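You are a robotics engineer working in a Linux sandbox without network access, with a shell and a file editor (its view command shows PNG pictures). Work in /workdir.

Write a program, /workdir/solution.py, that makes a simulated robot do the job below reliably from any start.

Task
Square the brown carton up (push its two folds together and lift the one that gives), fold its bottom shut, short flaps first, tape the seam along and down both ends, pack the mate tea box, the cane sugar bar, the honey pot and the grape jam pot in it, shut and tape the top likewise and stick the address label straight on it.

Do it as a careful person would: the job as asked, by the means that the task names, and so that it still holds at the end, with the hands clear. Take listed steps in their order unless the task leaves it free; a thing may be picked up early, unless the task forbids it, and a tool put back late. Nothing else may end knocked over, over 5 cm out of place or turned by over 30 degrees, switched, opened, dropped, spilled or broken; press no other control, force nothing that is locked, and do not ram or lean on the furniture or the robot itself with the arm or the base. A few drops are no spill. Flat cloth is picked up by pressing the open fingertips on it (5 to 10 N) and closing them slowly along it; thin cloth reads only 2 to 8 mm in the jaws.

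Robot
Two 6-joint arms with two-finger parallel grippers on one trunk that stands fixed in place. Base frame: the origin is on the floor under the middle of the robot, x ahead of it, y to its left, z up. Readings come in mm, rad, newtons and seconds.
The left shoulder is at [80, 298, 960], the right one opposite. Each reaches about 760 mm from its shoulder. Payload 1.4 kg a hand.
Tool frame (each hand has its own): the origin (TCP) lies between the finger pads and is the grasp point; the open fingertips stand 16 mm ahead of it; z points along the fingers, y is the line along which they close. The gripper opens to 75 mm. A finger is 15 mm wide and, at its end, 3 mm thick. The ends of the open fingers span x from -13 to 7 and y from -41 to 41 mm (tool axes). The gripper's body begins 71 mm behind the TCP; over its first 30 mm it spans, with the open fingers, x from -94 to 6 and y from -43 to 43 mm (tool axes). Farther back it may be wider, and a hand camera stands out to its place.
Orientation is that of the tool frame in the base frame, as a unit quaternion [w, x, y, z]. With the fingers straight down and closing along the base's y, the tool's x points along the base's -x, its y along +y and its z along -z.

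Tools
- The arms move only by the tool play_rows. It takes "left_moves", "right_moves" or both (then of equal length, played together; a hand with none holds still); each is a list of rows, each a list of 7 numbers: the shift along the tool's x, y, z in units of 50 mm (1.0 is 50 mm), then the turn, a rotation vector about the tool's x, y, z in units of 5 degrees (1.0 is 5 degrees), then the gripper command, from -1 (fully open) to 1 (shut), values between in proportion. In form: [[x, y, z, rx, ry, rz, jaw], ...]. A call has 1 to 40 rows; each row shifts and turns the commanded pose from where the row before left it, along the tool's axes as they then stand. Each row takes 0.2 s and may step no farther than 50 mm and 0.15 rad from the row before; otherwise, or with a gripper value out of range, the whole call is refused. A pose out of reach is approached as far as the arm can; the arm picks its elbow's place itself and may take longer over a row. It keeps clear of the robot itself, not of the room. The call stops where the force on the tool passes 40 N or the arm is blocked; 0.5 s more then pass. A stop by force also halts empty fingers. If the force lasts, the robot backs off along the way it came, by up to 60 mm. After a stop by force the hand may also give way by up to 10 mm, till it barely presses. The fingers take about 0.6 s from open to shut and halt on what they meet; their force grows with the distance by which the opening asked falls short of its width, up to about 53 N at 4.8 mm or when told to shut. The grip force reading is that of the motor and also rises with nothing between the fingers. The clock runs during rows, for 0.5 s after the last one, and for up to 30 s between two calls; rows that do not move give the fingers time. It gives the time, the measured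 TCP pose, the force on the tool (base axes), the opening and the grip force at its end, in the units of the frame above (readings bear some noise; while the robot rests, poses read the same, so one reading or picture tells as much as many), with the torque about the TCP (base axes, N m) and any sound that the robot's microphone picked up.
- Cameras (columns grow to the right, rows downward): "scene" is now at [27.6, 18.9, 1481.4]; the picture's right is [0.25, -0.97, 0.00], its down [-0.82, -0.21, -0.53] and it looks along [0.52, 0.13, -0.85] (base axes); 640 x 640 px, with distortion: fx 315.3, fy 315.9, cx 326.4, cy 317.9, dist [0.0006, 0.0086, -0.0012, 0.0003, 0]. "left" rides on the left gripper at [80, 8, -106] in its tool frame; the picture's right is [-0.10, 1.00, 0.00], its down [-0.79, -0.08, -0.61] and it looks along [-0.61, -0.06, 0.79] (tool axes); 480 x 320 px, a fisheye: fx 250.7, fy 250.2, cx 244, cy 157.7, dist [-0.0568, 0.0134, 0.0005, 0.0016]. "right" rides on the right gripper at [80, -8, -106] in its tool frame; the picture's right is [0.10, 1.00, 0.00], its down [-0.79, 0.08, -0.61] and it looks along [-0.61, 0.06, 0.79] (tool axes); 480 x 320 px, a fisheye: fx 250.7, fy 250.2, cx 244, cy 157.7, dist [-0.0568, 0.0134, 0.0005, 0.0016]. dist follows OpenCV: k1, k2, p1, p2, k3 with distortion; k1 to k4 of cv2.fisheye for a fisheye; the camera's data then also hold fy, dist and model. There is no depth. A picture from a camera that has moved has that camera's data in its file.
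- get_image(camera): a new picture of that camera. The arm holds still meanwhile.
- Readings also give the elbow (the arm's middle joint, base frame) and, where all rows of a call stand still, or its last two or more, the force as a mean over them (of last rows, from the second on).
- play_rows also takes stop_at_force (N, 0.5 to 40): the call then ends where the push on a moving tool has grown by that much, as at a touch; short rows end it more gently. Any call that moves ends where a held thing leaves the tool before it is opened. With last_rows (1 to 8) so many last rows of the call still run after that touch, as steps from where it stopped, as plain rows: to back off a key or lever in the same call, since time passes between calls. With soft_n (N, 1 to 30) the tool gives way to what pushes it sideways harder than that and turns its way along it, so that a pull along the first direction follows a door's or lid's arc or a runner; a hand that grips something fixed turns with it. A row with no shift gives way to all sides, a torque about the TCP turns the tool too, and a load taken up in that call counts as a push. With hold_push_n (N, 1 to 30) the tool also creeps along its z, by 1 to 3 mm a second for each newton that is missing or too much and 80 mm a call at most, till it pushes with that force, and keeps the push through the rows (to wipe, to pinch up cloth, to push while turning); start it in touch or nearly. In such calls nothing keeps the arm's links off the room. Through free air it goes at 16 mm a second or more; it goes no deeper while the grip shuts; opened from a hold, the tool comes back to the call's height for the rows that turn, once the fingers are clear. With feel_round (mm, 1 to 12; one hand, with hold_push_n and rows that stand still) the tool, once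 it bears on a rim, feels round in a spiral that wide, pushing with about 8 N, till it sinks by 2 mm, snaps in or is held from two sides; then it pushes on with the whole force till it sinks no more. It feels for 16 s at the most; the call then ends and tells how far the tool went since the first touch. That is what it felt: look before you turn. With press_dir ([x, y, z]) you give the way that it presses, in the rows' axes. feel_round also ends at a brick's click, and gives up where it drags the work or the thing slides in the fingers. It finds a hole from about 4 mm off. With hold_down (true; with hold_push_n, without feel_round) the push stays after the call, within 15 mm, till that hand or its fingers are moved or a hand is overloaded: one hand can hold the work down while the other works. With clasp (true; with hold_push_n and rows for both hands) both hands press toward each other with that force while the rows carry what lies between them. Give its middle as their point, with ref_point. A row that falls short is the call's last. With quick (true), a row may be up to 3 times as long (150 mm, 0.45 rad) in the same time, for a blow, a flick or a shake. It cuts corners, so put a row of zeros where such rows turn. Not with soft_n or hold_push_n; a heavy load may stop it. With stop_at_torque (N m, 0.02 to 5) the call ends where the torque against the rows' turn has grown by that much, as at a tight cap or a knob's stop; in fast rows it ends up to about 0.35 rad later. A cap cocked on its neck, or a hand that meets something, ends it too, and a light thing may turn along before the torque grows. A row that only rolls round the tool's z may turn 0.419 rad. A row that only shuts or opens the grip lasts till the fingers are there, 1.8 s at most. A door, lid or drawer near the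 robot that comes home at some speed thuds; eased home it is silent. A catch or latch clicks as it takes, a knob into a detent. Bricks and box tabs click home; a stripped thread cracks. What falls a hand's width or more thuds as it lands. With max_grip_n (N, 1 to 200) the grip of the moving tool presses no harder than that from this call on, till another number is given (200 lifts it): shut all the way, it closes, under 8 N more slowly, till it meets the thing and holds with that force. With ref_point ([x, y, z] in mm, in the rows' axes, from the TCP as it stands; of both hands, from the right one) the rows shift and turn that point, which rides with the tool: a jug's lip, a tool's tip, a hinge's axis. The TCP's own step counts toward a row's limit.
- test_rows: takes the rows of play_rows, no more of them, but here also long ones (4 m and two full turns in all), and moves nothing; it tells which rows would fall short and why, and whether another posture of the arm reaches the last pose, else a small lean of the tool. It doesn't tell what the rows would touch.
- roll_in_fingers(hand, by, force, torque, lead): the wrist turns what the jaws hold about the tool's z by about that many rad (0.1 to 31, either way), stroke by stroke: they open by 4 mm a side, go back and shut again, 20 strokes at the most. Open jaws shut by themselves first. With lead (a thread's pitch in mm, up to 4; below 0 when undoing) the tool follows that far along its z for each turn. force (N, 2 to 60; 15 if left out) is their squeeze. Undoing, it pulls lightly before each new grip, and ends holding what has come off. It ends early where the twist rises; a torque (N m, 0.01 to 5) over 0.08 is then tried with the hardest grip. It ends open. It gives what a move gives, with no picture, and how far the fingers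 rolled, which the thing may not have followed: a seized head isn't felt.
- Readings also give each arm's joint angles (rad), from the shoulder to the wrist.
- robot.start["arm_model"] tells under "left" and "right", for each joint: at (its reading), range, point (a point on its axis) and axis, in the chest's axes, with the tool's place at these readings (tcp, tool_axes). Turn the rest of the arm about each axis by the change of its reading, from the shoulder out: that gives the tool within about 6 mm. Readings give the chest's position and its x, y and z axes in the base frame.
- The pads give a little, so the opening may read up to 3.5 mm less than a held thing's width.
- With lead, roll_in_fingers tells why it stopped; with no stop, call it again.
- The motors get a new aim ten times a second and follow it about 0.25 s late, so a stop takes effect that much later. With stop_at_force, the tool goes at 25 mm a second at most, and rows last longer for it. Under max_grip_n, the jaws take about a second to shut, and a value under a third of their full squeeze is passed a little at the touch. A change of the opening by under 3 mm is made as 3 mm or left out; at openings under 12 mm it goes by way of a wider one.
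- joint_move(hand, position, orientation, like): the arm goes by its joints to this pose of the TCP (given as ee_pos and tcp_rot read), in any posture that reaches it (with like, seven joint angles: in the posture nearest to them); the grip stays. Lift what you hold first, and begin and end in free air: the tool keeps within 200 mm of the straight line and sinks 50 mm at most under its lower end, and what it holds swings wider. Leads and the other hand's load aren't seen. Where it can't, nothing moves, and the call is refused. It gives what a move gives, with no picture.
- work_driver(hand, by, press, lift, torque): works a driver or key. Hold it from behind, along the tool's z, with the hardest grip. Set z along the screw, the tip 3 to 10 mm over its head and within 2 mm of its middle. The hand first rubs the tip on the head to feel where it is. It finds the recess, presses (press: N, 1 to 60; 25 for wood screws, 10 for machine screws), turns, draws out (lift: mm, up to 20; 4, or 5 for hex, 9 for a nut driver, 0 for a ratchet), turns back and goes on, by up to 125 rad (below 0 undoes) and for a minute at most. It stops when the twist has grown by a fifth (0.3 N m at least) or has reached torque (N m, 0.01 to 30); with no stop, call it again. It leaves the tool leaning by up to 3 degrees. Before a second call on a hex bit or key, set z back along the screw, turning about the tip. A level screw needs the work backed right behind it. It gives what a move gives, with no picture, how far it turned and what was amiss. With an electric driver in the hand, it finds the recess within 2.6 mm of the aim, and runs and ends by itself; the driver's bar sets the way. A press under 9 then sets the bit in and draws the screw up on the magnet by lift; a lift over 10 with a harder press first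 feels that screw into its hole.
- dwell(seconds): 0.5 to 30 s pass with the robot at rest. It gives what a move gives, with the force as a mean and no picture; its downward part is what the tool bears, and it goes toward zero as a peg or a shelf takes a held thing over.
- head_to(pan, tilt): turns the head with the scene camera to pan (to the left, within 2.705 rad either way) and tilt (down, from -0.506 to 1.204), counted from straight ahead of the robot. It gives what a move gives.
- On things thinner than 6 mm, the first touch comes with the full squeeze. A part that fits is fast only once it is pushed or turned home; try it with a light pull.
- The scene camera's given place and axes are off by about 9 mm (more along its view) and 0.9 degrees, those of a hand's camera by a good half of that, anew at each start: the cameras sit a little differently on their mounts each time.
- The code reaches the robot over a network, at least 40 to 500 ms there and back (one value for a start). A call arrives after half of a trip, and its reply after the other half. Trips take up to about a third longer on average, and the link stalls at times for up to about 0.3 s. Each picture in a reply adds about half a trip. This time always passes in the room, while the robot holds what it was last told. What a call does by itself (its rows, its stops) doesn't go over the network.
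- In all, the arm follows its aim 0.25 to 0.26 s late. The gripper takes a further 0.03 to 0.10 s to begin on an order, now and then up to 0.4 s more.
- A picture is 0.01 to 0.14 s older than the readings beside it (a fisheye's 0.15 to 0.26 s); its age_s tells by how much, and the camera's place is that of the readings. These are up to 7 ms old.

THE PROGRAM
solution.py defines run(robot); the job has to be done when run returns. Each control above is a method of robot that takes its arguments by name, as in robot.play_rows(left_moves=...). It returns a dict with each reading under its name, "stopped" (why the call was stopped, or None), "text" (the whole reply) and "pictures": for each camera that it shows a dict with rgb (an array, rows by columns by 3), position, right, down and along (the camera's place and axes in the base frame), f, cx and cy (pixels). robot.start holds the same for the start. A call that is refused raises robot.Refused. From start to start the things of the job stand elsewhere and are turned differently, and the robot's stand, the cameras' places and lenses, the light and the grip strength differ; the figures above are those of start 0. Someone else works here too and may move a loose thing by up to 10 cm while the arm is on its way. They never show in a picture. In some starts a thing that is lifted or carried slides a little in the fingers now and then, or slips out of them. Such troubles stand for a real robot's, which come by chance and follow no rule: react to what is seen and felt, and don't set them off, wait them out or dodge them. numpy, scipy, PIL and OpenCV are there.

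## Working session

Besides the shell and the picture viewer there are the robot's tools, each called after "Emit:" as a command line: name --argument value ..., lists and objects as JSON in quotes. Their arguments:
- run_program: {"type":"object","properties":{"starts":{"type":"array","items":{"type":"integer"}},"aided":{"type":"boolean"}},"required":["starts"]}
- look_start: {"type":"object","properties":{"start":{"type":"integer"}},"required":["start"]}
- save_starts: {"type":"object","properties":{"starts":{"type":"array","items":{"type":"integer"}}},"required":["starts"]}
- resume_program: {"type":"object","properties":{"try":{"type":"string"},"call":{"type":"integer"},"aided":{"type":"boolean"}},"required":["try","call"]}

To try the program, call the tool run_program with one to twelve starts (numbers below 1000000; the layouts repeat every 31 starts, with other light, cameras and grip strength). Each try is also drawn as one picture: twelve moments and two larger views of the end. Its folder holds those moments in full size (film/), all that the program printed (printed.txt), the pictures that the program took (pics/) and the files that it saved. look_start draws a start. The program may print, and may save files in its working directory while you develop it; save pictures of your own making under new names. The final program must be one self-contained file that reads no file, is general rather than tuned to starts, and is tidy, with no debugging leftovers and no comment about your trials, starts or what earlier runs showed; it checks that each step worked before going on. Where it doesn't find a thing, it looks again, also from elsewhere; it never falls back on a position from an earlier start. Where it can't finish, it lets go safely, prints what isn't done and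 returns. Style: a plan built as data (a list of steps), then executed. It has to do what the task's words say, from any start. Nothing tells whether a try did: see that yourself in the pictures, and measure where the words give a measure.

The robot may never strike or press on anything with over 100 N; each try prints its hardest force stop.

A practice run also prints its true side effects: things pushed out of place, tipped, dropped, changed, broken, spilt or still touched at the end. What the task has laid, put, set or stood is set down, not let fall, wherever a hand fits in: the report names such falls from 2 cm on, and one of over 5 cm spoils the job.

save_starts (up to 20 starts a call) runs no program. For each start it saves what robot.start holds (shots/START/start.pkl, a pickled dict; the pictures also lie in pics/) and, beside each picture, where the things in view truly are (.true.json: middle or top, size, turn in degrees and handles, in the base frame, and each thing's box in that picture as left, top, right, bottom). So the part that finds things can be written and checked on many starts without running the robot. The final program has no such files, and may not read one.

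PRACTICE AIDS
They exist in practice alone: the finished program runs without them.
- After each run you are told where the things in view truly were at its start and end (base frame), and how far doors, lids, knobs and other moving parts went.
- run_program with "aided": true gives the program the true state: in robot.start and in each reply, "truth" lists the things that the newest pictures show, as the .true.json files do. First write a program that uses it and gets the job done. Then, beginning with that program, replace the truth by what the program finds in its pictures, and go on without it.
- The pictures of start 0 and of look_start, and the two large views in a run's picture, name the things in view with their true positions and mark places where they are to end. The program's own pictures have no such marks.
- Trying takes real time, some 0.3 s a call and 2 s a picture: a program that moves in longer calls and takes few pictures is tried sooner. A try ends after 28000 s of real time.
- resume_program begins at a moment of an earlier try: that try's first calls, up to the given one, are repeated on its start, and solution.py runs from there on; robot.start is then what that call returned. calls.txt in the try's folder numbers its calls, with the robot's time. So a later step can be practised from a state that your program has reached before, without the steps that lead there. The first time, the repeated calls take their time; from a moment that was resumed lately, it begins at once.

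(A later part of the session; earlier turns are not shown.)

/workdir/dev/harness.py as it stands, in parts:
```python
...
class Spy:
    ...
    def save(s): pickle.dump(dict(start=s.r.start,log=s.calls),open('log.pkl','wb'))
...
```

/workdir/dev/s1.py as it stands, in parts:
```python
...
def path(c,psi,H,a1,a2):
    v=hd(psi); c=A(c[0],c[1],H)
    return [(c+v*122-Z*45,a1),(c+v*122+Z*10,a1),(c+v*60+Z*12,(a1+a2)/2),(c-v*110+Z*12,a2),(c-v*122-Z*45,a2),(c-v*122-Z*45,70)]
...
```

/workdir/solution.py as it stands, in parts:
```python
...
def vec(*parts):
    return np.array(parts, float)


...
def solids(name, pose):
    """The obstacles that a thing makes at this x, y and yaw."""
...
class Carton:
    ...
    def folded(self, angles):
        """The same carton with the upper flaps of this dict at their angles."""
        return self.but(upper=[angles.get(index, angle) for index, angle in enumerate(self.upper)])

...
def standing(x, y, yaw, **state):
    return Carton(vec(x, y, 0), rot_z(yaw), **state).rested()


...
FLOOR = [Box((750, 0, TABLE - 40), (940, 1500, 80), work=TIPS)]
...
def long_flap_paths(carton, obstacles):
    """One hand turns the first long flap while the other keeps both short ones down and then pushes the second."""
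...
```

Emit:
run_program --starts '[239,202,204,206,211,213,215,219,222,229]'

```text
start 239: the program ran to its end; ended at 1257 s after 526 calls; force stops 0; side effects: none; picture: runs/123_start239/film.png
truly, at the start (base frame, mm): mate tea box middle [398.0, 176.0, 761.0], turned -141.0 degrees; brown carton inside top [494.0, -1.0, 818.0], turned -119.0 degrees; cane sugar bar middle [526.0, 342.0, 758.0], turned -47.0 degrees; honey pot middle [386.0, -330.0, 763.0], turned 79.0 degrees; grape jam pot middle [526.0, -347.0, 763.0], turned -152.0 degrees; address label middle [636.0, 203.0, 815.0], turned -92.0 degrees; brown carton back bottom flap middle [383.0, -111.0, 751.0], turned to 0.0 degrees (shut 90.0, open 0.0); brown carton back wall middle [461.0, -154.0, 751.0], turned to 178.0 degrees (shut 90.0, open 0.0); brown carton left bottom flap middle [475.0, 49.0, 748.0], turned to 0.0 degrees (shut 90.0, open 0.0); brown carton back top flap middle [539.0, -196.0, 751.0], turned to 0.0 degrees (shut 90.0, open 0.0); brown carton front bottom flap middle [455.0, 20.0, 742.0], turned to 0.0 degrees (shut 90.0, open 0.0); brown carton left wall middle [550.0, 8.0, 748.0], turned to 2.0 degrees (shut 90.0, open 0.0); brown carton front top flap middle [611.0, -65.0, 742.0], turned to 0.0 degrees (shut 90.0, open 0.0); label feeder middle [662.0, 202.0, 777.0], turned -92.0 degrees; brown carton left top flap middle [624.0, -32.0, 748.0], turned to 0.0 degrees (shut 90.0, open 0.0); red tape gun middle [503.0, -466.0, 769.0], turned 2.0 degrees
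truly, at the end (base frame, mm): brown carton middle [362.0, -34.0, 793.0], turned 104.0 degrees; mate tea box middle [487.0, -48.0, 768.0], turned 102.0 degrees; cane sugar bar middle [423.0, -74.0, 765.0], turned -78.0 degrees; grape jam pot middle [456.0, 31.0, 770.0], turned -8.0 degrees; address label middle [636.0, 203.0, 815.0], turned -92.0 degrees; red tape gun middle [522.0, -532.0, 769.0], turned 39.0 degrees; brown carton left top flap middle [455.0, -91.0, 856.0], turned to 63.3 degrees (shut 90.0, open 0.0); brown carton front top flap middle [363.0, -34.0, 881.0], turned to 1.1 degrees (shut 90.0, open 0.0)
truly, parts that move: brown carton back bottom flap turns from 90 (shut) to 0 (open) degrees: 0 at the start, -4.8 to 90.3 on the way, 89.9 at the end; brown carton back wall turns from 90 (shut) to 0 (open) degrees: 178 at the start, 45 to 178 on the way, 90.4 at the end; brown carton left bottom flap turns from 90 (shut) to 0 (open) degrees: 0 at the start, -0.6 to 143.6 on the way, 89.7 at the end; brown carton back top flap turns from 90 (shut) to 0 (open) degrees: 0 at the start, -0.5 to 1.2 on the way, -0.4 at the end; brown carton front bottom flap turns from 90 (shut) to 0 (open) degrees: 0 at the start, -9.9 to 90.3 on the way, 89.9 at the end; brown carton left wall turns from 90 (shut) to 0 (open) degrees: 2 at the start, 2 to 135 on the way, 89.6 at the end; brown carton front top flap turns from 90 (shut) to 0 (open) degrees: 0 at the start, -1.6 to 4.4 on the way, 1.1 at the end; brown carton left top flap turns from 90 (shut) to 0 (open) degrees: 0 at the start, -1.5 to 121 on the way, 63.3 at the end
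Trouble in trying to fold the top shut: there is no room or reach to fold the long flaps.
Trouble in trying to fold the top shut: there is no room or reach to fold the long flaps.
Trouble in trying to fold the top shut: there is no room or reach to fold the long flaps.
Trouble in trying to fold the top shut: there is no room or reach to fold the long flaps.
Trouble in trying to fold the top shut: there is no room or reach to fold the long flaps.
Not done: fold the top shut; tape the top; put the tape gun back; stick the label on; make sure that the label is straight.

start 202: the program ran to its end; ended at 1382 s after 569 calls; force stops 0; side effects: none; picture: runs/123_start202/film.png
truly, at the start (base frame, mm): brown carton middle [500.0, 35.0, 742.0], turned -84.0 degrees; mate tea box middle [393.0, 307.0, 761.0], turned 4.0 degrees; brown carton inside top [456.0, 31.0, 818.0], turned -84.0 degrees; cane sugar bar middle [452.0, 404.0, 758.0], turned -55.0 degrees; honey pot middle [343.0, -179.0, 763.0], turned -179.0 degrees; grape jam pot middle [435.0, -295.0, 763.0], turned -150.0 degrees; address label middle [665.0, 235.0, 815.0], turned -56.0 degrees; brown carton back bottom flap middle [429.0, -123.0, 751.0], turned to 0.0 degrees (shut 90.0, open 0.0); brown carton front bottom flap middle [412.0, 26.0, 742.0], turned to 0.0 degrees (shut 90.0, open 0.0); brown carton left bottom flap middle [412.0, 61.0, 748.0], turned to 0.0 degrees (shut 90.0, open 0.0); brown carton back wall middle [517.0, -113.0, 751.0], turned to 178.0 degrees (shut 90.0, open 0.0); brown carton left wall middle [496.0, 70.0, 748.0], turned to 2.0 degrees (shut 90.0, open 0.0); brown carton back top flap middle [605.0, -104.0, 751.0], turned to 0.0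 degrees (shut 90.0, open 0.0); brown carton front top flap middle [589.0, 45.0, 742.0], turned to 0.0 degrees (shut 90.0, open 0.0); brown carton left top flap middle [581.0, 80.0, 748.0], turned to 0.0 degrees (shut 90.0, open 0.0); red tape gun middle [503.0, -416.0, 769.0], turned 2.0 degrees
truly, at the end (base frame, mm): brown carton middle [402.0, -107.0, 792.0], turned 146.0 degrees; brown carton inside top [446.0, -44.0, 748.0], turned 146.0 degrees; cane sugar bar middle [473.0, -101.0, 765.0], turned -37.0 degrees; address label middle [459.0, -21.0, 845.0], turned -124.0 degrees; red tape gun middle [504.0, -419.0, 769.0], turned 1.0 degrees; brown carton front top flap middle [424.0, -75.0, 843.0], turned to 90.0 degrees (shut 90.0, open 0.0)
truly, parts that move: brown carton back bottom flap turns from 90 (shut) to 0 (open) degrees: 0 at the start, -2.6 to 90.1 on the way, 90 at the end; brown carton front bottom flap turns from 90 (shut) to 0 (open) degrees: 0 at the start, -1.6 to 90.3 on the way, 90 at the end; brown carton left bottom flap turns from 90 (shut) to 0 (open) degrees: 0 at the start, -0.5 to 143.1 on the way, 89.7 at the end; brown carton back wall turns from 90 (shut) to 0 (open) degrees: 178 at the start, 45 to 178 on the way, 90.5 at the end; brown carton left wall turns from 90 (shut) to 0 (open) degrees: 2 at the start, 2 to 135 on the way, 89.5 at the end; brown carton back top flap turns from 90 (shut) to 0 (open) degrees: 0 at the start, -1.4 to 90.2 on the way, 89.8 at the end; brown carton front top flap turns from 90 (shut) to 0 (open) degrees: 0 at the start, -0.9 to 90.3 on the way, 90 at the end; brown carton left top flap turns from 90 (shut) to 0 (open) degrees: 0 at the start, -1.2 to 127.8 on the way, 89.7 at the end
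The carton is packed, taped and labelled.

start 204: the program ran to its end; ended at 1554 s after 638 calls; force stops 0; side effects: none; picture: runs/123_start204/film.png
truly, at the start (base frame, mm): mate tea box middle [368.0, 413.0, 761.0], turned 55.0 degrees; brown carton inside top [412.0, 178.0, 818.0], turned -99.0 degrees; cane sugar bar middle [474.0, 560.0, 758.0], turned -158.0 degrees; honey pot middle [388.0, -126.0, 763.0], turned -10.0 degrees; grape jam pot middle [629.0, -157.0, 763.0], turned 8.0 degrees; address label middle [633.0, 309.0, 815.0], turned -58.0 degrees; brown carton back bottom flap middle [346.0, 36.0, 751.0], turned to 0.0 degrees (shut 90.0, open 0.0); brown carton left bottom flap middle [378.0, 219.0, 748.0], turned to 0.0 degrees (shut 90.0, open 0.0); brown carton back wall middle [434.0, 23.0, 751.0], turned to 178.0 degrees (shut 90.0, open 0.0); brown carton front bottom flap middle [369.0, 184.0, 742.0], turned to 0.0 degrees (shut 90.0, open 0.0); brown carton left wall middle [462.0, 206.0, 748.0], turned to 2.0 degrees (shut 90.0, open 0.0); brown carton back top flap middle [521.0, 9.0, 751.0], turned to 0.0 degrees (shut 90.0, open 0.0); brown carton left top flap middle [546.0, 193.0, 748.0], turned to 0.0 degrees (shut 90.0, open 0.0); brown carton front top flap middle [544.0, 157.0, 742.0], turned to 0.0 degrees (shut 90.0, open 0.0); label feeder middle [655.0, 323.0, 777.0], turned -58.0 degrees; red tape gun middle [503.0, -316.0, 769.0], turned 2.0 degrees
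truly, at the end (base frame, mm): brown carton middle [413.0, -87.0, 792.0], turned 152.0 degrees; brown carton inside top [448.0, -19.0, 748.0], turned 152.0 degrees; cane sugar bar middle [481.0, -68.0, 765.0], turned 150.0 degrees; address label middle [456.0, 5.0, 845.0], turned -117.0 degrees; red tape gun middle [504.0, -318.0, 769.0], turned 1.0 degrees
truly, parts that move: brown carton back bottom flap turns from 90 (shut) to 0 (open) degrees: 0 at the start, -6 to 90.3 on the way, 90 at the end; brown carton left bottom flap turns from 90 (shut) to 0 (open) degrees: 0 at the start, -1.7 to 137.9 on the way, 89.7 at the end; brown carton back wall turns from 90 (shut) to 0 (open) degrees: 178 at the start, 45 to 178 on the way, 89.8 at the end; brown carton front bottom flap turns from 90 (shut) to 0 (open) degrees: 0 at the start, -10.4 to 90.3 on the way, 90.1 at the end; brown carton left wall turns from 90 (shut) to 0 (open) degrees: 2 at the start, 2 to 135 on the way, 90.3 at the end; brown carton back top flap turns from 90 (shut) to 0 (open) degrees: 0 at the start, -1.1 to 90.2 on the way, 89.9 at the end; brown carton left top flap turns from 90 (shut) to 0 (open) degrees: 0 at the start, -1.5 to 127.8 on the way, 89.9 at the end; brown carton front top flap turns from 90 (shut) to 0 (open) degrees: 0 at the start, -4.3 to 90.3 on the way, 90 at the end
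Trouble in trying to make room for the work: the honey is not where it was.
Trouble in trying to pack the honey: stopped in row 6 (right hand): the held thing left the tool; the commanded pose is now the measured one.
The carton is packed, taped and labelled.

start 206: the program ran to its end; ended at 1388 s after 616 calls; force stops 0; side effects: none; picture: runs/123_start206/film.png
truly, at the start (base frame, mm): mate tea box middle [516.0, 232.0, 761.0], turned 150.0 degrees; brown carton inside top [482.0, 60.0, 818.0], turned -92.0 degrees; cane sugar bar middle [530.0, 343.0, 758.0], turned 60.0 degrees; honey pot middle [431.0, -293.0, 763.0], turned 105.0 degrees; grape jam pot middle [529.0, -280.0, 763.0], turned -64.0 degrees; address label middle [678.0, 271.0, 815.0], turned -78.0 degrees; brown carton back bottom flap middle [433.0, -89.0, 751.0], turned to 0.0 degrees (shut 90.0, open 0.0); brown carton front bottom flap middle [438.0, 61.0, 742.0], turned to 0.0 degrees (shut 90.0, open 0.0); brown carton back wall middle [521.0, -92.0, 751.0], turned to 178.0 degrees (shut 90.0, open 0.0); brown carton left bottom flap middle [443.0, 96.0, 748.0], turned to 0.0 degrees (shut 90.0, open 0.0); brown carton left wall middle [528.0, 93.0, 748.0], turned to 2.0 degrees (shut 90.0, open 0.0); brown carton back top flap middle [610.0, -95.0, 751.0], turned to 0.0 degrees (shut 90.0, open 0.0); brown carton front top flap middle [615.0, 55.0, 742.0], turned to 0.0 degrees (shut 90.0, open 0.0); brown carton left top flap middle [612.0, 90.0, 748.0], turned to 0.0 degrees (shut 90.0, open 0.0)
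truly, at the end (base frame, mm): brown carton middle [411.0, -82.0, 792.0], turned 149.0 degrees; brown carton inside top [451.0, -17.0, 748.0], turned 149.0 degrees; cane sugar bar middle [485.0, -71.0, 765.0], turned -33.0 degrees; address label middle [458.0, 7.0, 845.0], turned -121.0 degrees; red tape gun middle [562.0, -419.0, 769.0], turned 1.0 degrees
truly, parts that move: brown carton back bottom flap turns from 90 (shut) to 0 (open) degrees: 0 at the start, -2.2 to 90.3 on the way, 90 at the end; brown carton front bottom flap turns from 90 (shut) to 0 (open) degrees: 0 at the start, -1.5 to 90.3 on the way, 90.1 at the end; brown carton back wall turns from 90 (shut) to 0 (open) degrees: 178 at the start, 45 to 178 on the way, 90 at the end; brown carton left bottom flap turns from 90 (shut) to 0 (open) degrees: 0 at the start, -0.6 to 145 on the way, 89.7 at the end; brown carton left wall turns from 90 (shut) to 0 (open) degrees: 2 at the start, 2 to 135 on the way, 90 at the end; brown carton back top flap turns from 90 (shut) to 0 (open) degrees: 0 at the start, -1.2 to 90.3 on the way, 89.9 at the end; brown carton front top flap turns from 90 (shut) to 0 (open) degrees: 0 at the start, -1.6 to 90.3 on the way, 90 at the end; brown carton left top flap turns from 90 (shut) to 0 (open) degrees: 0 at the start, -1.4 to 128.2 on the way, 89.7 at the end
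The carton is packed, taped and labelled.

start 211: the program ran to its end; ended at 1336 s after 637 calls; force stops 0; side effects: none; picture: runs/123_start211/film.png
truly, at the start (base frame, mm): mate tea box middle [458.0, 232.0, 761.0], turned -126.0 degrees; brown carton inside top [468.0, 55.0, 818.0], turned -108.0 degrees; cane sugar bar middle [495.0, 354.0, 758.0], turned -69.0 degrees; honey pot middle [640.0, -241.0, 763.0], turned -164.0 degrees; grape jam pot middle [442.0, -260.0, 763.0], turned -101.0 degrees; address label middle [609.0, 285.0, 815.0], turned -61.0 degrees; brown carton back bottom flap middle [380.0, -74.0, 751.0], turned to 0.0 degrees (shut 90.0, open 0.0); brown carton back wall middle [464.0, -102.0, 751.0], turned to 178.0 degrees (shut 90.0, open 0.0); brown carton front bottom flap middle [426.0, 68.0, 742.0], turned to 0.0 degrees (shut 90.0, open 0.0); brown carton left bottom flap middle [441.0, 100.0, 748.0], turned to 0.0 degrees (shut 90.0, open 0.0); brown carton back top flap middle [549.0, -129.0, 751.0], turned to 0.0 degrees (shut 90.0, open 0.0); brown carton left wall middle [522.0, 74.0, 748.0], turned to 2.0 degrees (shut 90.0, open 0.0); brown carton front top flap middle [595.0, 13.0, 742.0], turned to 0.0 degrees (shut 90.0, open 0.0); brown carton left top flap middle [602.0, 48.0, 748.0], turned to 0.0 degrees (shut 90.0, open 0.0); label feeder middle [631.0, 298.0, 777.0], turned -61.0 degrees
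truly, at the end (base frame, mm): brown carton middle [413.0, -94.0, 792.0], turned 152.0 degrees; brown carton inside top [449.0, -26.0, 748.0], turned 152.0 degrees; cane sugar bar middle [483.0, -74.0, 765.0], turned -28.0 degrees; honey pot middle [368.0, -11.0, 770.0], turned -12.0 degrees; address label middle [458.0, -3.0, 845.0], turned -117.0 degrees; red tape gun middle [559.0, -422.0, 769.0], turned 2.0 degrees
truly, parts that move: brown carton back bottom flap turns from 90 (shut) to 0 (open) degrees: 0 at the start, -3.2 to 90.3 on the way, 90 at the end; brown carton back wall turns from 90 (shut) to 0 (open) degrees: 178 at the start, 45 to 178 on the way, 90.9 at the end; brown carton front bottom flap turns from 90 (shut) to 0 (open) degrees: 0 at the start, -1.5 to 90.3 on the way, 90 at the end; brown carton left bottom flap turns from 90 (shut) to 0 (open) degrees: 0 at the start, -1.2 to 143.8 on the way, 89.7 at the end; brown carton back top flap turns from 90 (shut) to 0 (open) degrees: 0 at the start, -2.4 to 90.3 on the way, 89.9 at the end; brown carton left wall turns from 90 (shut) to 0 (open) degrees: 2 at the start, 2 to 135 on the way, 89 at the end; brown carton front top flap turns from 90 (shut) to 0 (open) degrees: 0 at the start, -1.2 to 90.3 on the way, 90 at the end; brown carton left top flap turns from 90 (shut) to 0 (open) degrees: 0 at the start, -0.9 to 130 on the way, 89.7 at the end
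The carton is packed, taped and labelled.

start 213: the program ran to its end; ended at 1634 s after 638 calls; force stops 0; side effects: none; picture: runs/123_start213/film.png
truly, at the start (base frame, mm): brown carton middle [482.0, -40.0, 742.0], turned -90.0 degrees; mate tea box middle [420.0, 159.0, 761.0], turned 110.0 degrees; brown carton inside top [437.0, -40.0, 818.0], turned -90.0 degrees; cane sugar bar middle [538.0, 209.0, 758.0], turned -37.0 degrees; honey pot middle [411.0, -331.0, 763.0], turned -125.0 degrees; grape jam pot middle [582.0, -345.0, 763.0], turned 60.0 degrees; address label middle [694.0, 184.0, 815.0], turned -109.0 degrees; brown carton back bottom flap middle [394.0, -190.0, 751.0], turned to 0.0 degrees (shut 90.0, open 0.0); brown carton front bottom flap middle [393.0, -40.0, 742.0], turned to 0.0 degrees (shut 90.0, open 0.0); brown carton left bottom flap middle [397.0, -5.0, 748.0], turned to 0.0 degrees (shut 90.0, open 0.0); brown carton back wall middle [482.0, -190.0, 751.0], turned to 178.0 degrees (shut 90.0, open 0.0); brown carton left wall middle [482.0, -5.0, 748.0], turned to 2.0 degrees (shut 90.0, open 0.0); brown carton back top flap middle [571.0, -189.0, 751.0], turned to 0.0 degrees (shut 90.0, open 0.0); brown carton front top flap middle [571.0, -40.0, 742.0], turned to 0.0 degrees (shut 90.0, open 0.0); brown carton left top flap middle [567.0, -4.0, 748.0], turned to 0.0 degrees (shut 90.0, open 0.0)
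truly, at the end (base frame, mm): brown carton middle [410.0, -85.0, 792.0], turned 148.0 degrees; brown carton inside top [451.0, -21.0, 748.0], turned 148.0 degrees; cane sugar bar middle [476.0, -76.0, 765.0], turned -33.0 degrees; address label middle [463.0, 2.0, 845.0], turned -122.0 degrees; red tape gun middle [549.0, -466.0, 769.0], turned 1.0 degrees
truly, parts that move: brown carton back bottom flap turns from 90 (shut) to 0 (open) degrees: 0 at the start, -2.3 to 90.3 on the way, 90 at the end; brown carton front bottom flap turns from 90 (shut) to 0 (open) degrees: 0 at the start, -10.9 to 90.3 on the way, 90 at the end; brown carton left bottom flap turns from 90 (shut) to 0 (open) degrees: 0 at the start, 0 to 141.1 on the way, 89.7 at the end; brown carton back wall turns from 90 (shut) to 0 (open) degrees: 178 at the start, 45 to 178 on the way, 90 at the end; brown carton left wall turns from 90 (shut) to 0 (open) degrees: 2 at the start, 2 to 135 on the way, 90.2 at the end; brown carton back top flap turns from 90 (shut) to 0 (open) degrees: 0 at the start, -1.5 to 90.3 on the way, 89.9 at the end; brown carton front top flap turns from 90 (shut) to 0 (open) degrees: 0 at the start, -5.4 to 90.3 on the way, 90 at the end; brown carton left top flap turns from 90 (shut) to 0 (open) degrees: 0 at the start, -1.7 to 127.5 on the way, 89.7 at the end
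Trouble in trying to tape the top: stopped in row 8 (right hand): the held thing left the tool; the commanded pose is now the measured one.
The carton is packed, taped and labelled.

start 215: the program ran to its end; ended at 1531 s after 663 calls; force stops 0; side effects: none; picture: runs/123_start215/film.png
truly, at the start (base frame, mm): brown carton middle [440.0, -39.0, 742.0], turned -89.0 degrees; mate tea box middle [546.0, 287.0, 761.0], turned 21.0 degrees; brown carton inside top [396.0, -40.0, 818.0], turned -89.0 degrees; cane sugar bar middle [392.0, 185.0, 758.0], turned -96.0 degrees; honey pot middle [363.0, -362.0, 763.0], turned -162.0 degrees; grape jam pot middle [503.0, -375.0, 763.0], turned 156.0 degrees; address label middle [582.0, 163.0, 815.0], turned -114.0 degrees; brown carton back bottom flap middle [354.0, -191.0, 751.0], turned to 0.0 degrees (shut 90.0, open 0.0); brown carton front bottom flap middle [351.0, -41.0, 742.0], turned to 0.0 degrees (shut 90.0, open 0.0); brown carton back wall middle [443.0, -189.0, 751.0], turned to 178.0 degrees (shut 90.0, open 0.0); brown carton left bottom flap middle [355.0, -6.0, 748.0], turned to 0.0 degrees (shut 90.0, open 0.0); brown carton left wall middle [439.0, -4.0, 748.0], turned to 2.0 degrees (shut 90.0, open 0.0); brown carton back top flap middle [532.0, -187.0, 751.0], turned to 0.0 degrees (shut 90.0, open 0.0); brown carton front top flap middle [529.0, -37.0, 742.0], turned to 0.0 degrees (shut 90.0, open 0.0); brown carton left top flap middle [524.0, -2.0, 748.0], turned to 0.0 degrees (shut 90.0, open 0.0)
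truly, at the end (base frame, mm): brown carton middle [404.0, -107.0, 792.0], turned 146.0 degrees; cane sugar bar middle [475.0, -102.0, 765.0], turned 146.0 degrees; address label middle [459.0, -23.0, 845.0], turned -125.0 degrees; red tape gun middle [503.0, -518.0, 769.0], turned 1.0 degrees; brown carton front top flap middle [426.0, -76.0, 843.0], turned to 90.0 degrees (shut 90.0, open 0.0)
truly, parts that move: brown carton back bottom flap turns from 90 (shut) to 0 (open) degrees: 0 at the start, -2.9 to 90.2 on the way, 90 at the end; brown carton front bottom flap turns from 90 (shut) to 0 (open) degrees: 0 at the start, -1.5 to 90.3 on the way, 90 at the end; brown carton back wall turns from 90 (shut) to 0 (open) degrees: 178 at the start, 45 to 178 on the way, 90.8 at the end; brown carton left bottom flap turns from 90 (shut) to 0 (open) degrees: 0 at the start, -1.1 to 144 on the way, 89.7 at the end; brown carton left wall turns from 90 (shut) to 0 (open) degrees: 2 at the start, 2 to 135 on the way, 89.2 at the end; brown carton back top flap turns from 90 (shut) to 0 (open) degrees: 0 at the start, -1.1 to 90.3 on the way, 89.9 at the end; brown carton front top flap turns from 90 (shut) to 0 (open) degrees: 0 at the start, -1.4 to 90.3 on the way, 90 at the end; brown carton left top flap turns from 90 (shut) to 0 (open) degrees: 0 at the start, -2 to 127.3 on the way, 89.9 at the end
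Trouble in trying to pack the honey: stopped in row 5 (right hand): the held thing left the tool; the commanded pose is now the measured one.
Trouble in trying to pack the jam: stopped in row 6 (right hand): the held thing left the tool; the commanded pose is now the measured one.
Trouble in trying to pack the jam: stopped in row 11 (right hand): the arm was blocked; the commanded pose is now the measured one.
Trouble in trying to pack the jam: there is no room or reach to move the jam.
The carton is packed, taped and labelled.

start 219: the program ran to its end; ended at 708 s after 344 calls; force stops 0; side effects: none; picture: runs/123_start219/film.png
truly, at the start (base frame, mm): brown carton middle [409.0, 89.0, 742.0], turned -66.0 degrees; mate tea box middle [329.0, 490.0, 761.0], turned -87.0 degrees; brown carton inside top [368.0, 71.0, 818.0], turned -66.0 degrees; cane sugar bar middle [512.0, 492.0, 758.0], turned -74.0 degrees; honey pot middle [553.0, -250.0, 763.0], turned -73.0 degrees; grape jam pot middle [368.0, -206.0, 763.0], turned 76.0 degrees; address label middle [400.0, 320.0, 815.0], turned -93.0 degrees; brown carton front bottom flap middle [328.0, 53.0, 742.0], turned to 0.0 degrees (shut 90.0, open 0.0); brown carton left bottom flap middle [317.0, 86.0, 748.0], turned to 0.0 degrees (shut 90.0, open 0.0); brown carton back bottom flap middle [389.0, -84.0, 751.0], turned to 0.0 degrees (shut 90.0, open 0.0); label feeder middle [426.0, 319.0, 777.0], turned -93.0 degrees; brown carton left wall middle [395.0, 121.0, 748.0], turned to 2.0 degrees (shut 90.0, open 0.0); brown carton back wall middle [470.0, -48.0, 751.0], turned to 178.0 degrees (shut 90.0, open 0.0); brown carton left top flap middle [472.0, 156.0, 748.0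], turned to 0.0 degrees (shut 90.0, open 0.0); brown carton front top flap middle [490.0, 126.0, 742.0], turned to 0.0 degrees (shut 90.0, open 0.0); brown carton back top flap middle [551.0, -11.0, 751.0], turned to 0.0 degrees (shut 90.0, open 0.0)
truly, at the end (base frame, mm): brown carton middle [356.0, 82.0, 742.0], turned -64.0 degrees; mate tea box middle [329.0, 490.0, 761.0], turned -87.0 degrees; brown carton inside top [316.0, 62.0, 818.0], turned -64.0 degrees; cane sugar bar middle [512.0, 492.0, 758.0], turned -74.0 degrees; honey pot middle [482.0, -346.0, 763.0], turned 144.0 degrees; grape jam pot middle [383.0, -323.0, 763.0], turned 55.0 degrees; address label middle [400.0, 320.0, 815.0], turned -93.0 degrees; label feeder middle [426.0, 319.0, 777.0], turned -93.0 degrees; red tape gun middle [465.0, -534.0, 769.0], turned 40.0 degrees; brown carton left top flap middle [416.0, 152.0, 754.0], turned to 0.0 degrees (shut 90.0, open 0.0); brown carton left wall middle [340.0, 114.0, 754.0], turned to 6.7 degrees (shut 90.0, open 0.0); brown carton right bottom flap middle [362.0, -121.0, 750.0], turned to -0.0 degrees (shut 90.0, open 0.0)
truly, parts that move: brown carton front bottom flap turns from 90 (shut) to 0 (open) degrees: 0 at the start, 0 to 0 on the way, 0 at the end; brown carton left bottom flap turns from 90 (shut) to 0 (open) degrees: 0 at the start, 0 to 0 on the way, 0 at the end; brown carton back bottom flap turns from 90 (shut) to 0 (open) degrees: 0 at the start, 0 to 0 on the way, 0 at the end; brown carton left wall turns from 90 (shut) to 0 (open) degrees: 2 at the start, 2 to 23 on the way, 6.7 at the end; brown carton back wall turns from 90 (shut) to 0 (open) degrees: 178 at the start, 157 to 178 on the way, 173.3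 at the end; brown carton left top flap turns from 90 (shut) to 0 (open) degrees: 0 at the start, 0 to 0 on the way, 0 at the end; brown carton front top flap turns from 90 (shut) to 0 (open) degrees: 0 at the start, 0 to 0 on the way, 0 at the end; brown carton back top flap turns from 90 (shut) to 0 (open) degrees: 0 at the start, 0 to 0 on the way, -0 at the end
Trouble in trying to square the carton up: the carton stayed flat.
Trouble in trying to square the carton up: there is no room or reach to square the carton up.
Trouble in trying to square the carton up: there is no room or reach to square the carton up.
Trouble in trying to square the carton up: there is no room or reach to square the carton up.
Trouble in trying to square the carton up: there is no room or reach to square the carton up.
Not done: square the carton up; fold the bottom shut; tape the bottom; turn the carton over; pack the tea; pack the sugar; pack the honey; pack the jam; fold the top shut; tape the top; put the tape gun back; stick the label on; make sure that the label is straight.

start 222: the program ran to its end; ended at 1279 s after 614 calls; force stops 0; side effects: none; picture: runs/123_start222/film.png
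truly, at the start (base frame, mm): brown carton middle [423.0, -1.0, 742.0], turned -76.0 degrees; mate tea box middle [645.0, 262.0, 761.0], turned -159.0 degrees; brown carton inside top [380.0, -11.0, 818.0], turned -76.0 degrees; cane sugar bar middle [397.0, 318.0, 758.0], turned 39.0 degrees; honey pot middle [362.0, -393.0, 763.0], turned 47.0 degrees; grape jam pot middle [580.0, -317.0, 763.0], turned 133.0 degrees; address label middle [689.0, 104.0, 815.0], turned -82.0 degrees; brown carton back bottom flap middle [373.0, -167.0, 751.0], turned to 0.0 degrees (shut 90.0, open 0.0); brown carton front bottom flap middle [337.0, -22.0, 742.0], turned to 0.0 degrees (shut 90.0, open 0.0); brown carton left bottom flap middle [333.0, 13.0, 748.0], turned to 0.0 degrees (shut 90.0, open 0.0); brown carton back wall middle [459.0, -146.0, 751.0], turned to 178.0 degrees (shut 90.0, open 0.0); brown carton left wall middle [415.0, 33.0, 748.0], turned to 2.0 degrees (shut 90.0, open 0.0); brown carton back top flap middle [546.0, -125.0, 751.0], turned to 0.0 degrees (shut 90.0, open 0.0); brown carton front top flap middle [510.0, 21.0, 742.0], turned to 0.0 degrees (shut 90.0, open 0.0); brown carton left top flap middle [498.0, 54.0, 748.0], turned to 0.0 degrees (shut 90.0, open 0.0)
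truly, at the end (base frame, mm): brown carton middle [405.0, -104.0, 792.0], turned 145.0 degrees; cane sugar bar middle [472.0, -98.0, 765.0], turned -38.0 degrees; address label middle [466.0, -16.0, 845.0], turned -122.0 degrees; red tape gun middle [505.0, -520.0, 769.0], turned 1.0 degrees
truly, parts that move: brown carton back bottom flap turns from 90 (shut) to 0 (open) degrees: 0 at the start, -5.4 to 90.3 on the way, 90 at the end; brown carton front bottom flap turns from 90 (shut) to 0 (open) degrees: 0 at the start, -1.7 to 90.3 on the way, 90.2 at the end; brown carton left bottom flap turns from 90 (shut) to 0 (open) degrees: 0 at the start, -1.1 to 146.4 on the way, 89.7 at the end; brown carton back wall turns from 90 (shut) to 0 (open) degrees: 178 at the start, 45 to 178 on the way, 90.1 at the end; brown carton left wall turns from 90 (shut) to 0 (open) degrees: 2 at the start, 2 to 135 on the way, 89.9 at the end; brown carton back top flap turns from 90 (shut) to 0 (open) degrees: 0 at the start, -2.5 to 90.3 on the way, 89.9 at the end; brown carton front top flap turns from 90 (shut) to 0 (open) degrees: 0 at the start, -1.5 to 90.3 on the way, 90 at the end; brown carton left top flap turns from 90 (shut) to 0 (open) degrees: 0 at the start, -1.5 to 129.8 on the way, 89.7 at the end
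The carton is packed, taped and labelled.

start 229: the program ran to its end; ended at 1379 s after 632 calls; force stops 0; side effects: none; picture: runs/123_start229/film.png
truly, at the start (base frame, mm): brown carton middle [478.0, 43.0, 742.0], turned -70.0 degrees; mate tea box middle [402.0, 288.0, 761.0], turned 171.0 degrees; brown carton inside top [436.0, 28.0, 818.0], turned -70.0 degrees; cane sugar bar middle [479.0, 526.0, 758.0], turned 66.0 degrees; honey pot middle [354.0, -210.0, 763.0], turned 169.0 degrees; grape jam pot middle [556.0, -245.0, 763.0], turned -135.0 degrees; address label middle [597.0, 337.0, 815.0], turned -115.0 degrees; brown carton left bottom flap middle [386.0, 47.0, 748.0], turned to 0.0 degrees (shut 90.0, open 0.0); brown carton left wall middle [466.0, 76.0, 748.0], turned to 2.0 degrees (shut 90.0, open 0.0); brown carton front bottom flap middle [395.0, 12.0, 742.0], turned to 0.0 degrees (shut 90.0, open 0.0); brown carton back bottom flap middle [447.0, -128.0, 751.0], turned to 0.0 degrees (shut 90.0, open 0.0); brown carton left top flap middle [545.0, 106.0, 748.0], turned to 0.0 degrees (shut 90.0, open 0.0); label feeder middle [621.0, 326.0, 777.0], turned -115.0 degrees; brown carton front top flap middle [561.0, 74.0, 742.0], turned to 0.0 degrees (shut 90.0, open 0.0); brown carton back wall middle [530.0, -97.0, 751.0], turned to 178.0 degrees (shut 90.0, open 0.0); brown carton back top flap middle [613.0, -66.0, 751.0], turned to 0.0 degrees (shut 90.0, open 0.0)
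truly, at the end (base frame, mm): brown carton middle [409.0, -77.0, 792.0], turned 148.0 degrees; brown carton inside top [449.0, -12.0, 748.0], turned 148.0 degrees; cane sugar bar middle [480.0, -64.0, 765.0], turned -32.0 degrees; address label middle [459.0, 14.0, 845.0], turned -122.0 degrees; red tape gun middle [503.0, -368.0, 769.0], turned 1.0 degrees
truly, parts that move: brown carton left bottom flap turns from 90 (shut) to 0 (open) degrees: 0 at the start, -3.4 to 145.4 on the way, 89.8 at the end; brown carton left wall turns from 90 (shut) to 0 (open) degrees: 2 at the start, 2 to 135 on the way, 89.7 at the end; brown carton front bottom flap turns from 90 (shut) to 0 (open) degrees: 0 at the start, -12.6 to 90.3 on the way, 90 at the end; brown carton back bottom flap turns from 90 (shut) to 0 (open) degrees: 0 at the start, -2.9 to 90.3 on the way, 90 at the end; brown carton left top flap turns from 90 (shut) to 0 (open) degrees: 0 at the start, -1.9 to 125.3 on the way, 89.7 at the end; brown carton front top flap turns from 90 (shut) to 0 (open) degrees: 0 at the start, -1.5 to 90.3 on the way, 90 at the end; brown carton back wall turns from 90 (shut) to 0 (open) degrees: 178 at the start, 45 to 178 on the way, 90.4 at the end; brown carton back top flap turns from 90 (shut) to 0 (open) degrees: 0 at the start, -1 to 90.3 on the way, 89.9 at the end
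Trouble in trying to make room for the work: the honey is not where it was.
Trouble in trying to pack the sugar: stopped in row 5 (left hand): the held thing left the tool; the commanded pose is now the measured one.
The carton is packed, taped and labelled.
```

```bash
cd /workdir; cmp solution.py /tmp/v2.py; python3 - <<'EOF'
from PIL import Image
import glob
m=Image.new('RGB',(1280,960))
ps=sorted(glob.glob('/workdir/runs/123_start239/pics/*_scene.png'))
print([p[-13:-10] for p in ps[-14:]])
for i,p in enumerate([ps[k] for k in (-14,-12,-11,-1)]):
    m.paste(Image.open(p).crop((220,200,420,400)).resize((320,320),Image.LANCZOS),(i*320,0))
ps=sorted(glob.glob('/workdir/runs/123_start219/pics/*_scene.png'))
print([p[-13:-10] for p in ps])
n=len(ps)
for i,k in enumerate([0,5,7,8,9,10,n//2+4,n-1]):
    m.paste(Image.open(ps[min(k,n-1)]).crop((170,170,470,470)).resize((320,320),Image.LANCZOS),(i%4*320,320+i//4*320))
m.save('/tmp/m.png')
EOF
tail -32 runs/123_start239/calls.txt | tr '\n' ';'; sed -n 1,59p src/60_plans.py; sed -n 100,135p src/60_plans.py
```

```text
['515', '523', '524', '525', '535', '536', '537', '547', '548', '549', '559', '560', '561', '571']
['000', '005', '040', '041', '057', '058', '085', '132', '133', '134', '146', '159', '169', '179', '189', '199', '200', '201', '213', '223', '232', '241', '250', '259', '260', '261', '272', '281', '290', '299', '308', '317', '318', '319', '330', '339', '348', '357', '366', '375']
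495 1177.8 s play_rows;496 1179.2 s play_rows;497 1181.0 s play_rows;498 1182.1 s play_rows;499 1184.1 s play_rows;500 1185.9 s play_rows;501 1191.0 s play_rows;502 1191.3 s get_image;503 1194.9 s get_image;504 1196.9 s get_image;505 1206.7 s play_rows;506 1208.7 s play_rows;507 1210.5 s play_rows;508 1212.0 s play_rows;509 1213.6 s play_rows;510 1214.6 s play_rows;511 1216.4 s play_rows;512 1218.2 s play_rows;513 1223.3 s play_rows;514 1223.6 s get_image;515 1228.1 s get_image;516 1230.2 s get_image;517 1239.8 s play_rows;518 1241.8 s play_rows;519 1243.8 s play_rows;520 1245.2 s play_rows;521 1246.9 s play_rows;522 1248.0 s play_rows;523 1249.9 s play_rows;524 1251.7 s play_rows;525 1256.8 s play_rows;526 1257.1 s get_image;# ---------------------------------------------------------------- ways of handling the carton

FLOOR = [Box((750, 0, TABLE - 40), (940, 1500, 80), work=TIPS)]
UNKNOWN_ROOM = [Box((750, 0, TABLE), (940, 1500, 160)), Box((900, 0, 870), (440, 1000, 280))]


def effort(paths):
    return sum(path.strain + path.cost for path in paths)


def easiest(paths):
    return min(((effort([path]), path) for path in paths), key=lambda plan: plan[0])


def tight(gap, roomy=25):
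    """The strain of a carried thing that passes another at this distance."""
    return strain(90, gap, roomy)


def vantage_path(hand, mount, spot, obstacles):
    """A posture from which the hand's camera, at its place and attitude on the hand, looks down on a spot."""
    sight, (head, tilt) = mount[1][:, 2], grid(range(-180, 180, 20), (0, 15, 30))
    axes = pointing(head, tilt) @ from_rotvec(unit(np.cross(sight, Z)) * np.arccos(sight[2]))
    return Path(hand, [(vec(*spot, TABLE) - axes @ sight * 330, axes, obstacles, tilt / 30)], FULL_OPENING, mount[0])


def hands_for(first, second):
    """Which of two places each hand takes: the left one takes that which lies farther to the left."""
    return dict(zip(HANDS, (0, 1) if first[1] > second[1] else (1, 0)))


def pinch_station(carton, index, obstacles, tilts, places, away=0, skip=(), ways=(0.5,)):
    """The station of a hand that pinches an upper flap, or that stands `away` from it, ready to slide on."""
    tilt, roll, place, way = grid(tilts, (0, 180), places, ways)
    hinge, along, normal = carton.flap(index, carton.upper[index])
    edge = np.cross(normal, along)
    axes = np.column_stack([edge, normal, along]) @ pointing(0, tilt, 0, roll)
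    return (hinge + along * 50 + edge * place[:, None] + unit(along - (along + axes[:, :, 2]) * way[:, None]) * away, axes,
            obstacles + carton.boxes(skip=skip), abs(tilt) / 200 + abs(place) / 200)


def pinch_stations(cartons, index, obstacles, tilts, places, ways=(0.5,)):
    """Stations for a hand that slides on to an upper flap, holds it through these states and slides off it."""
    return [pinch_station(carton, index, obstacles, tilts, places, away, ways=ways)
            for carton, away in [(cartons[0], 52)] + [(carton, 0) for carton in cartons] + [(cartons[-1], 52)]]


def nudging_path(states, spot, inward, obstacles):
    """The shut fingertips come down beside the flat carton and push its edge through these states."""
    tilt, lean, roll = grid(range(-15, 46, 15), range(-45, 46, 15), range(0, 360, 90))
    stations = []
    for carton, gap, high in [(states[0], 12, 80), (states[0], 12, 0), *[(state, 0, 0) for state in states], (states[-1], 12, 40)]:
        push = carton.axes @ inward
        axes, point = pointing(bearing(push), tilt, lean, roll), vec(*carton.place(*spot)[:2], TABLE + 2 + high) - push * gap
        stations.append((touching(point, -push, axes), axes, FLOOR + obstacles + carton.boxes(work=range(12), by=FINGERS),
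                         abs(tilt - 10) / 40 + abs(lean) / 60))
    return *easiest(Path(hand, stations, rigid=True, roomy=12) for hand in HANDS), states


            panels = lying(front, yaw, min(carton.corner, 85)).boxes(work=range(12), by=FINGERS)
            stations["left"].append((first, pointing(yaw, 34 + more, lean, roll), FLOOR + obstacles + panels, dislike))
            stations["right"].append((second, pointing(yaw + 180 + swing, 30 - carton.corner / 12 + more, lean, roll),
                                      FLOOR + obstacles + carton.boxes(work=range(12), by=FINGERS),
                                      dislike + ((lean / 11) ** 4 + 9 * (more < -10)) * (step < 4)))
        stop = Path("left", stations["left"], roomy=14, rigid=True)
        lift = [(point, axes, near + [stop.balls(2)], dislike) for point, axes, near, dislike in stations["right"]]
        level = Path("right", lift[:4], roomy=14, rigid=True).picks[0]
        lift[:4] = [(point, axes[level], near, dislike[level]) for point, axes, near, dislike in lift[:4]]
        paths = {"left": stop, "right": Path("right", lift, roomy=14)}
        options.append((effort(paths.values()) + abs(offset) / 100, paths))
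    return *min(options, key=lambda option: option[0]), states


def carrying_path(tube, goal, obstacles, flaps, above):
    """One hand pinches one of these flaps and carries the carton to its goal."""
    states = carried(tube, goal.but(corner=tube.corner), above)
    options = []
    for index in flaps:
        places = range(-90, 91, 30) if index > 1 else (-50, -25, 0, 25, 50)
        stations = pinch_stations(states, index, FLOOR + obstacles, range(-90, 91, 10), places, (0.45, 0.95))
        options += [Path(hand, stations, 36, rigid=True, roomy=14) for hand in HANDS]
    cost, path = easiest(options)
    return cost + tight(min(carton.room(obstacles) for carton in states[2:]) + 3), path, states


def facing_flaps(carton, pair):
    """The short (0) or long (1) flap that each hand works on."""
    return {hand: 2 * pair + k for hand, k in hands_for(carton.wall(2 * pair)[0], carton.wall(2 * pair + 1)[0]).items()}


def shaping_paths(states, obstacles):
    """Each hand pinches a short flap, and together they take the carton through these states."""
    flaps = facing_flaps(states[-1], 0)
    stations = {hand: pinch_stations(states, flaps[hand], FLOOR + obstacles, range(-60, 61, 15), (-48, -24, 0, 24, 48))
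                for hand in HANDS}
```

View /tmp/m.png

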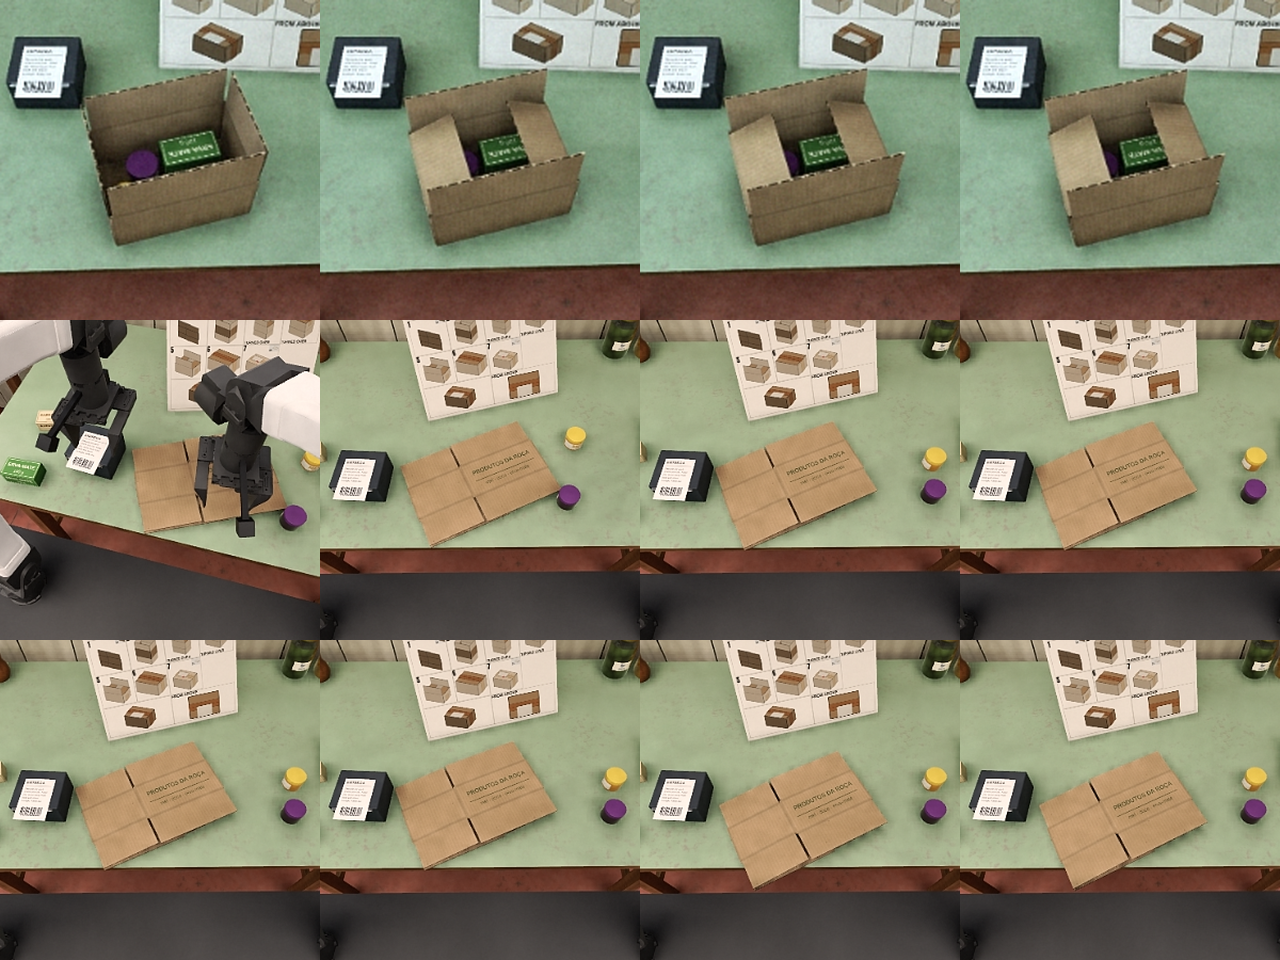

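```bash
cd /workdir; cat > /tmp/a.py <<'EOF'
import sys; sys.path.insert(0,'/workdir')
from solution import *
np.set_printoptions(precision=0,suppress=True,linewidth=170)
for x,y,yaw in ((437,-16,-76),(437,-16,-68),(450,-15,-76),(450,-15,-68),(430,-15,-76),(460,-15,-76),(437,-16,-82)):
  for up in (63,80):
    c=standing(x,y,yaw,lower=[90]*4).folded({0:up,1:up})
    e,b,t,p=long_flap_paths(c,FLOOR+solids('label',vec(636,203,-2)))
    print(x,y,yaw,up,'%.1f'%e,[round(k.strain,1) for k in (b,t,p)],flush=True)
EOF
cat > /tmp/b.py <<'EOF'
import sys,time; sys.path.insert(0,'/workdir')
from solution import *
import inspect
np.set_printoptions(precision=0,suppress=True,linewidth=170)
print(inspect.getsource(Bench)); print(inspect.getsource(nudged),flush=True)
EOF
(OMP_NUM_THREADS=1 timeout 25 python3 /tmp/a.py > /tmp/a.txt 2>&1 &) ; OMP_NUM_THREADS=1 timeout 20 python3 /tmp/b.py; grep -n "def find_table" -A14 solution.py | tail -6; sed -n 118,200p runs/123_start219/calls.txt | awk '{printf "%s:%s%s ", $1,$2,($4=="get_image"?"I":"")}'; sleep 4; cat /tmp/a.txt
```

```text
class Bench(list):
    """The obstacles that these things make on a table with this near edge and these sides."""

    def __init__(self, poses, near, right, left):
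        super().__init__(solid for name, pose in poses.items() for solid in solids(name, pose))
        self.near, self.right, self.left = near, right, left

    def crowding(self, carton, roomy, inset=0):
        """How poor a place is for the carton, whose middle has to be `inset` from the table's edge."""
        return strain(90, carton.room(self), roomy) + 30 * (carton.centre[0] < self.near + inset)

def nudged(flat, spot, inward):
    """The states of the flat carton after each 20 mm that a fingertip pushes its edge at this spot."""
    states = [flat]
    for _ in range(6):
        now = states[-1]
        push = now.axes @ inward
        lever = np.cross(now.axes @ spot, push)[2] / GYRATION
        step = 20 / (1 + lever ** 2)
        states.append(now.but(centre=now.centre + push * step, axes=rot_z(lever * step / GYRATION / DEG) @ now.axes))
    return states

1072-    """The middle of the foot of the biggest white thing behind the work, and its yaw."""
1073-    behind = np.zeros(view.rgb.shape[:2], np.uint8)
1074-    corners = np.column_stack(grid((600, 1150), (-550, 500), (TABLE, TABLE + 280)))
1075-    cv2.fillConvexPoly(behind, cv2.convexHull(view.project(corners).astype(np.int32)), 1)
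1076-    _, labels, stats, _ = cv2.connectedComponentsWithStats(behind * (likeness(view.tones, "white") > 0.6))
1077-    pixels = np.argwhere(labels == 1 + stats[1:, cv2.CC_STAT_AREA].argmax())[:, ::-1]
118:226.2 119:227.7 120:229.0 121:233.1 122:233.2I 123:239.7 124:241.5 125:242.3 126:243.2 127:245.4 128:246.6 129:248.1 130:249.3 131:250.5 132:252.2 133:255.7 134:255.8I 135:262.8 136:264.6 137:265.5 138:267.1 139:268.1 140:269.4 141:271.0 142:275.3 143:275.4I 144:282.5 145:284.4 146:285.2 147:286.9 148:287.9 149:289.1 150:290.8 151:295.1 152:295.2I 153:302.6 154:304.4 155:305.3 156:306.9 157:307.9 158:309.2 159:310.9 160:315.2 161:315.3I 162:322.1 163:323.9 164:324.8 165:326.4 166:327.4 167:328.7 168:330.3 169:334.6 170:334.7I 171:337.4I 172:338.4I 173:344.9 174:347.0 175:347.8 176:349.5 177:350.6 178:351.8 179:353.1 180:354.5 181:356.0 182:359.6 183:359.7I 184:366.7 185:368.5 186:369.3 187:371.0 188:372.0 189:373.2 190:374.9 191:379.3 192:379.5I 193:386.5 194:388.3 195:389.2 196:390.8 197:391.8 198:393.3 199:395.0 200:399.3 437 -16 -76 63 2.5 [np.float64(0.1), np.float64(1.4), np.float64(0.0)]
437 -16 -76 80 2.5 [np.float64(0.1), np.float64(1.4), np.float64(0.0)]
437 -16 -68 63 2.7 [np.float64(0.0), np.float64(1.7), np.float64(0.0)]
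437 -16 -68 80 2.7 [np.float64(0.0), np.float64(1.7), np.float64(0.0)]
```

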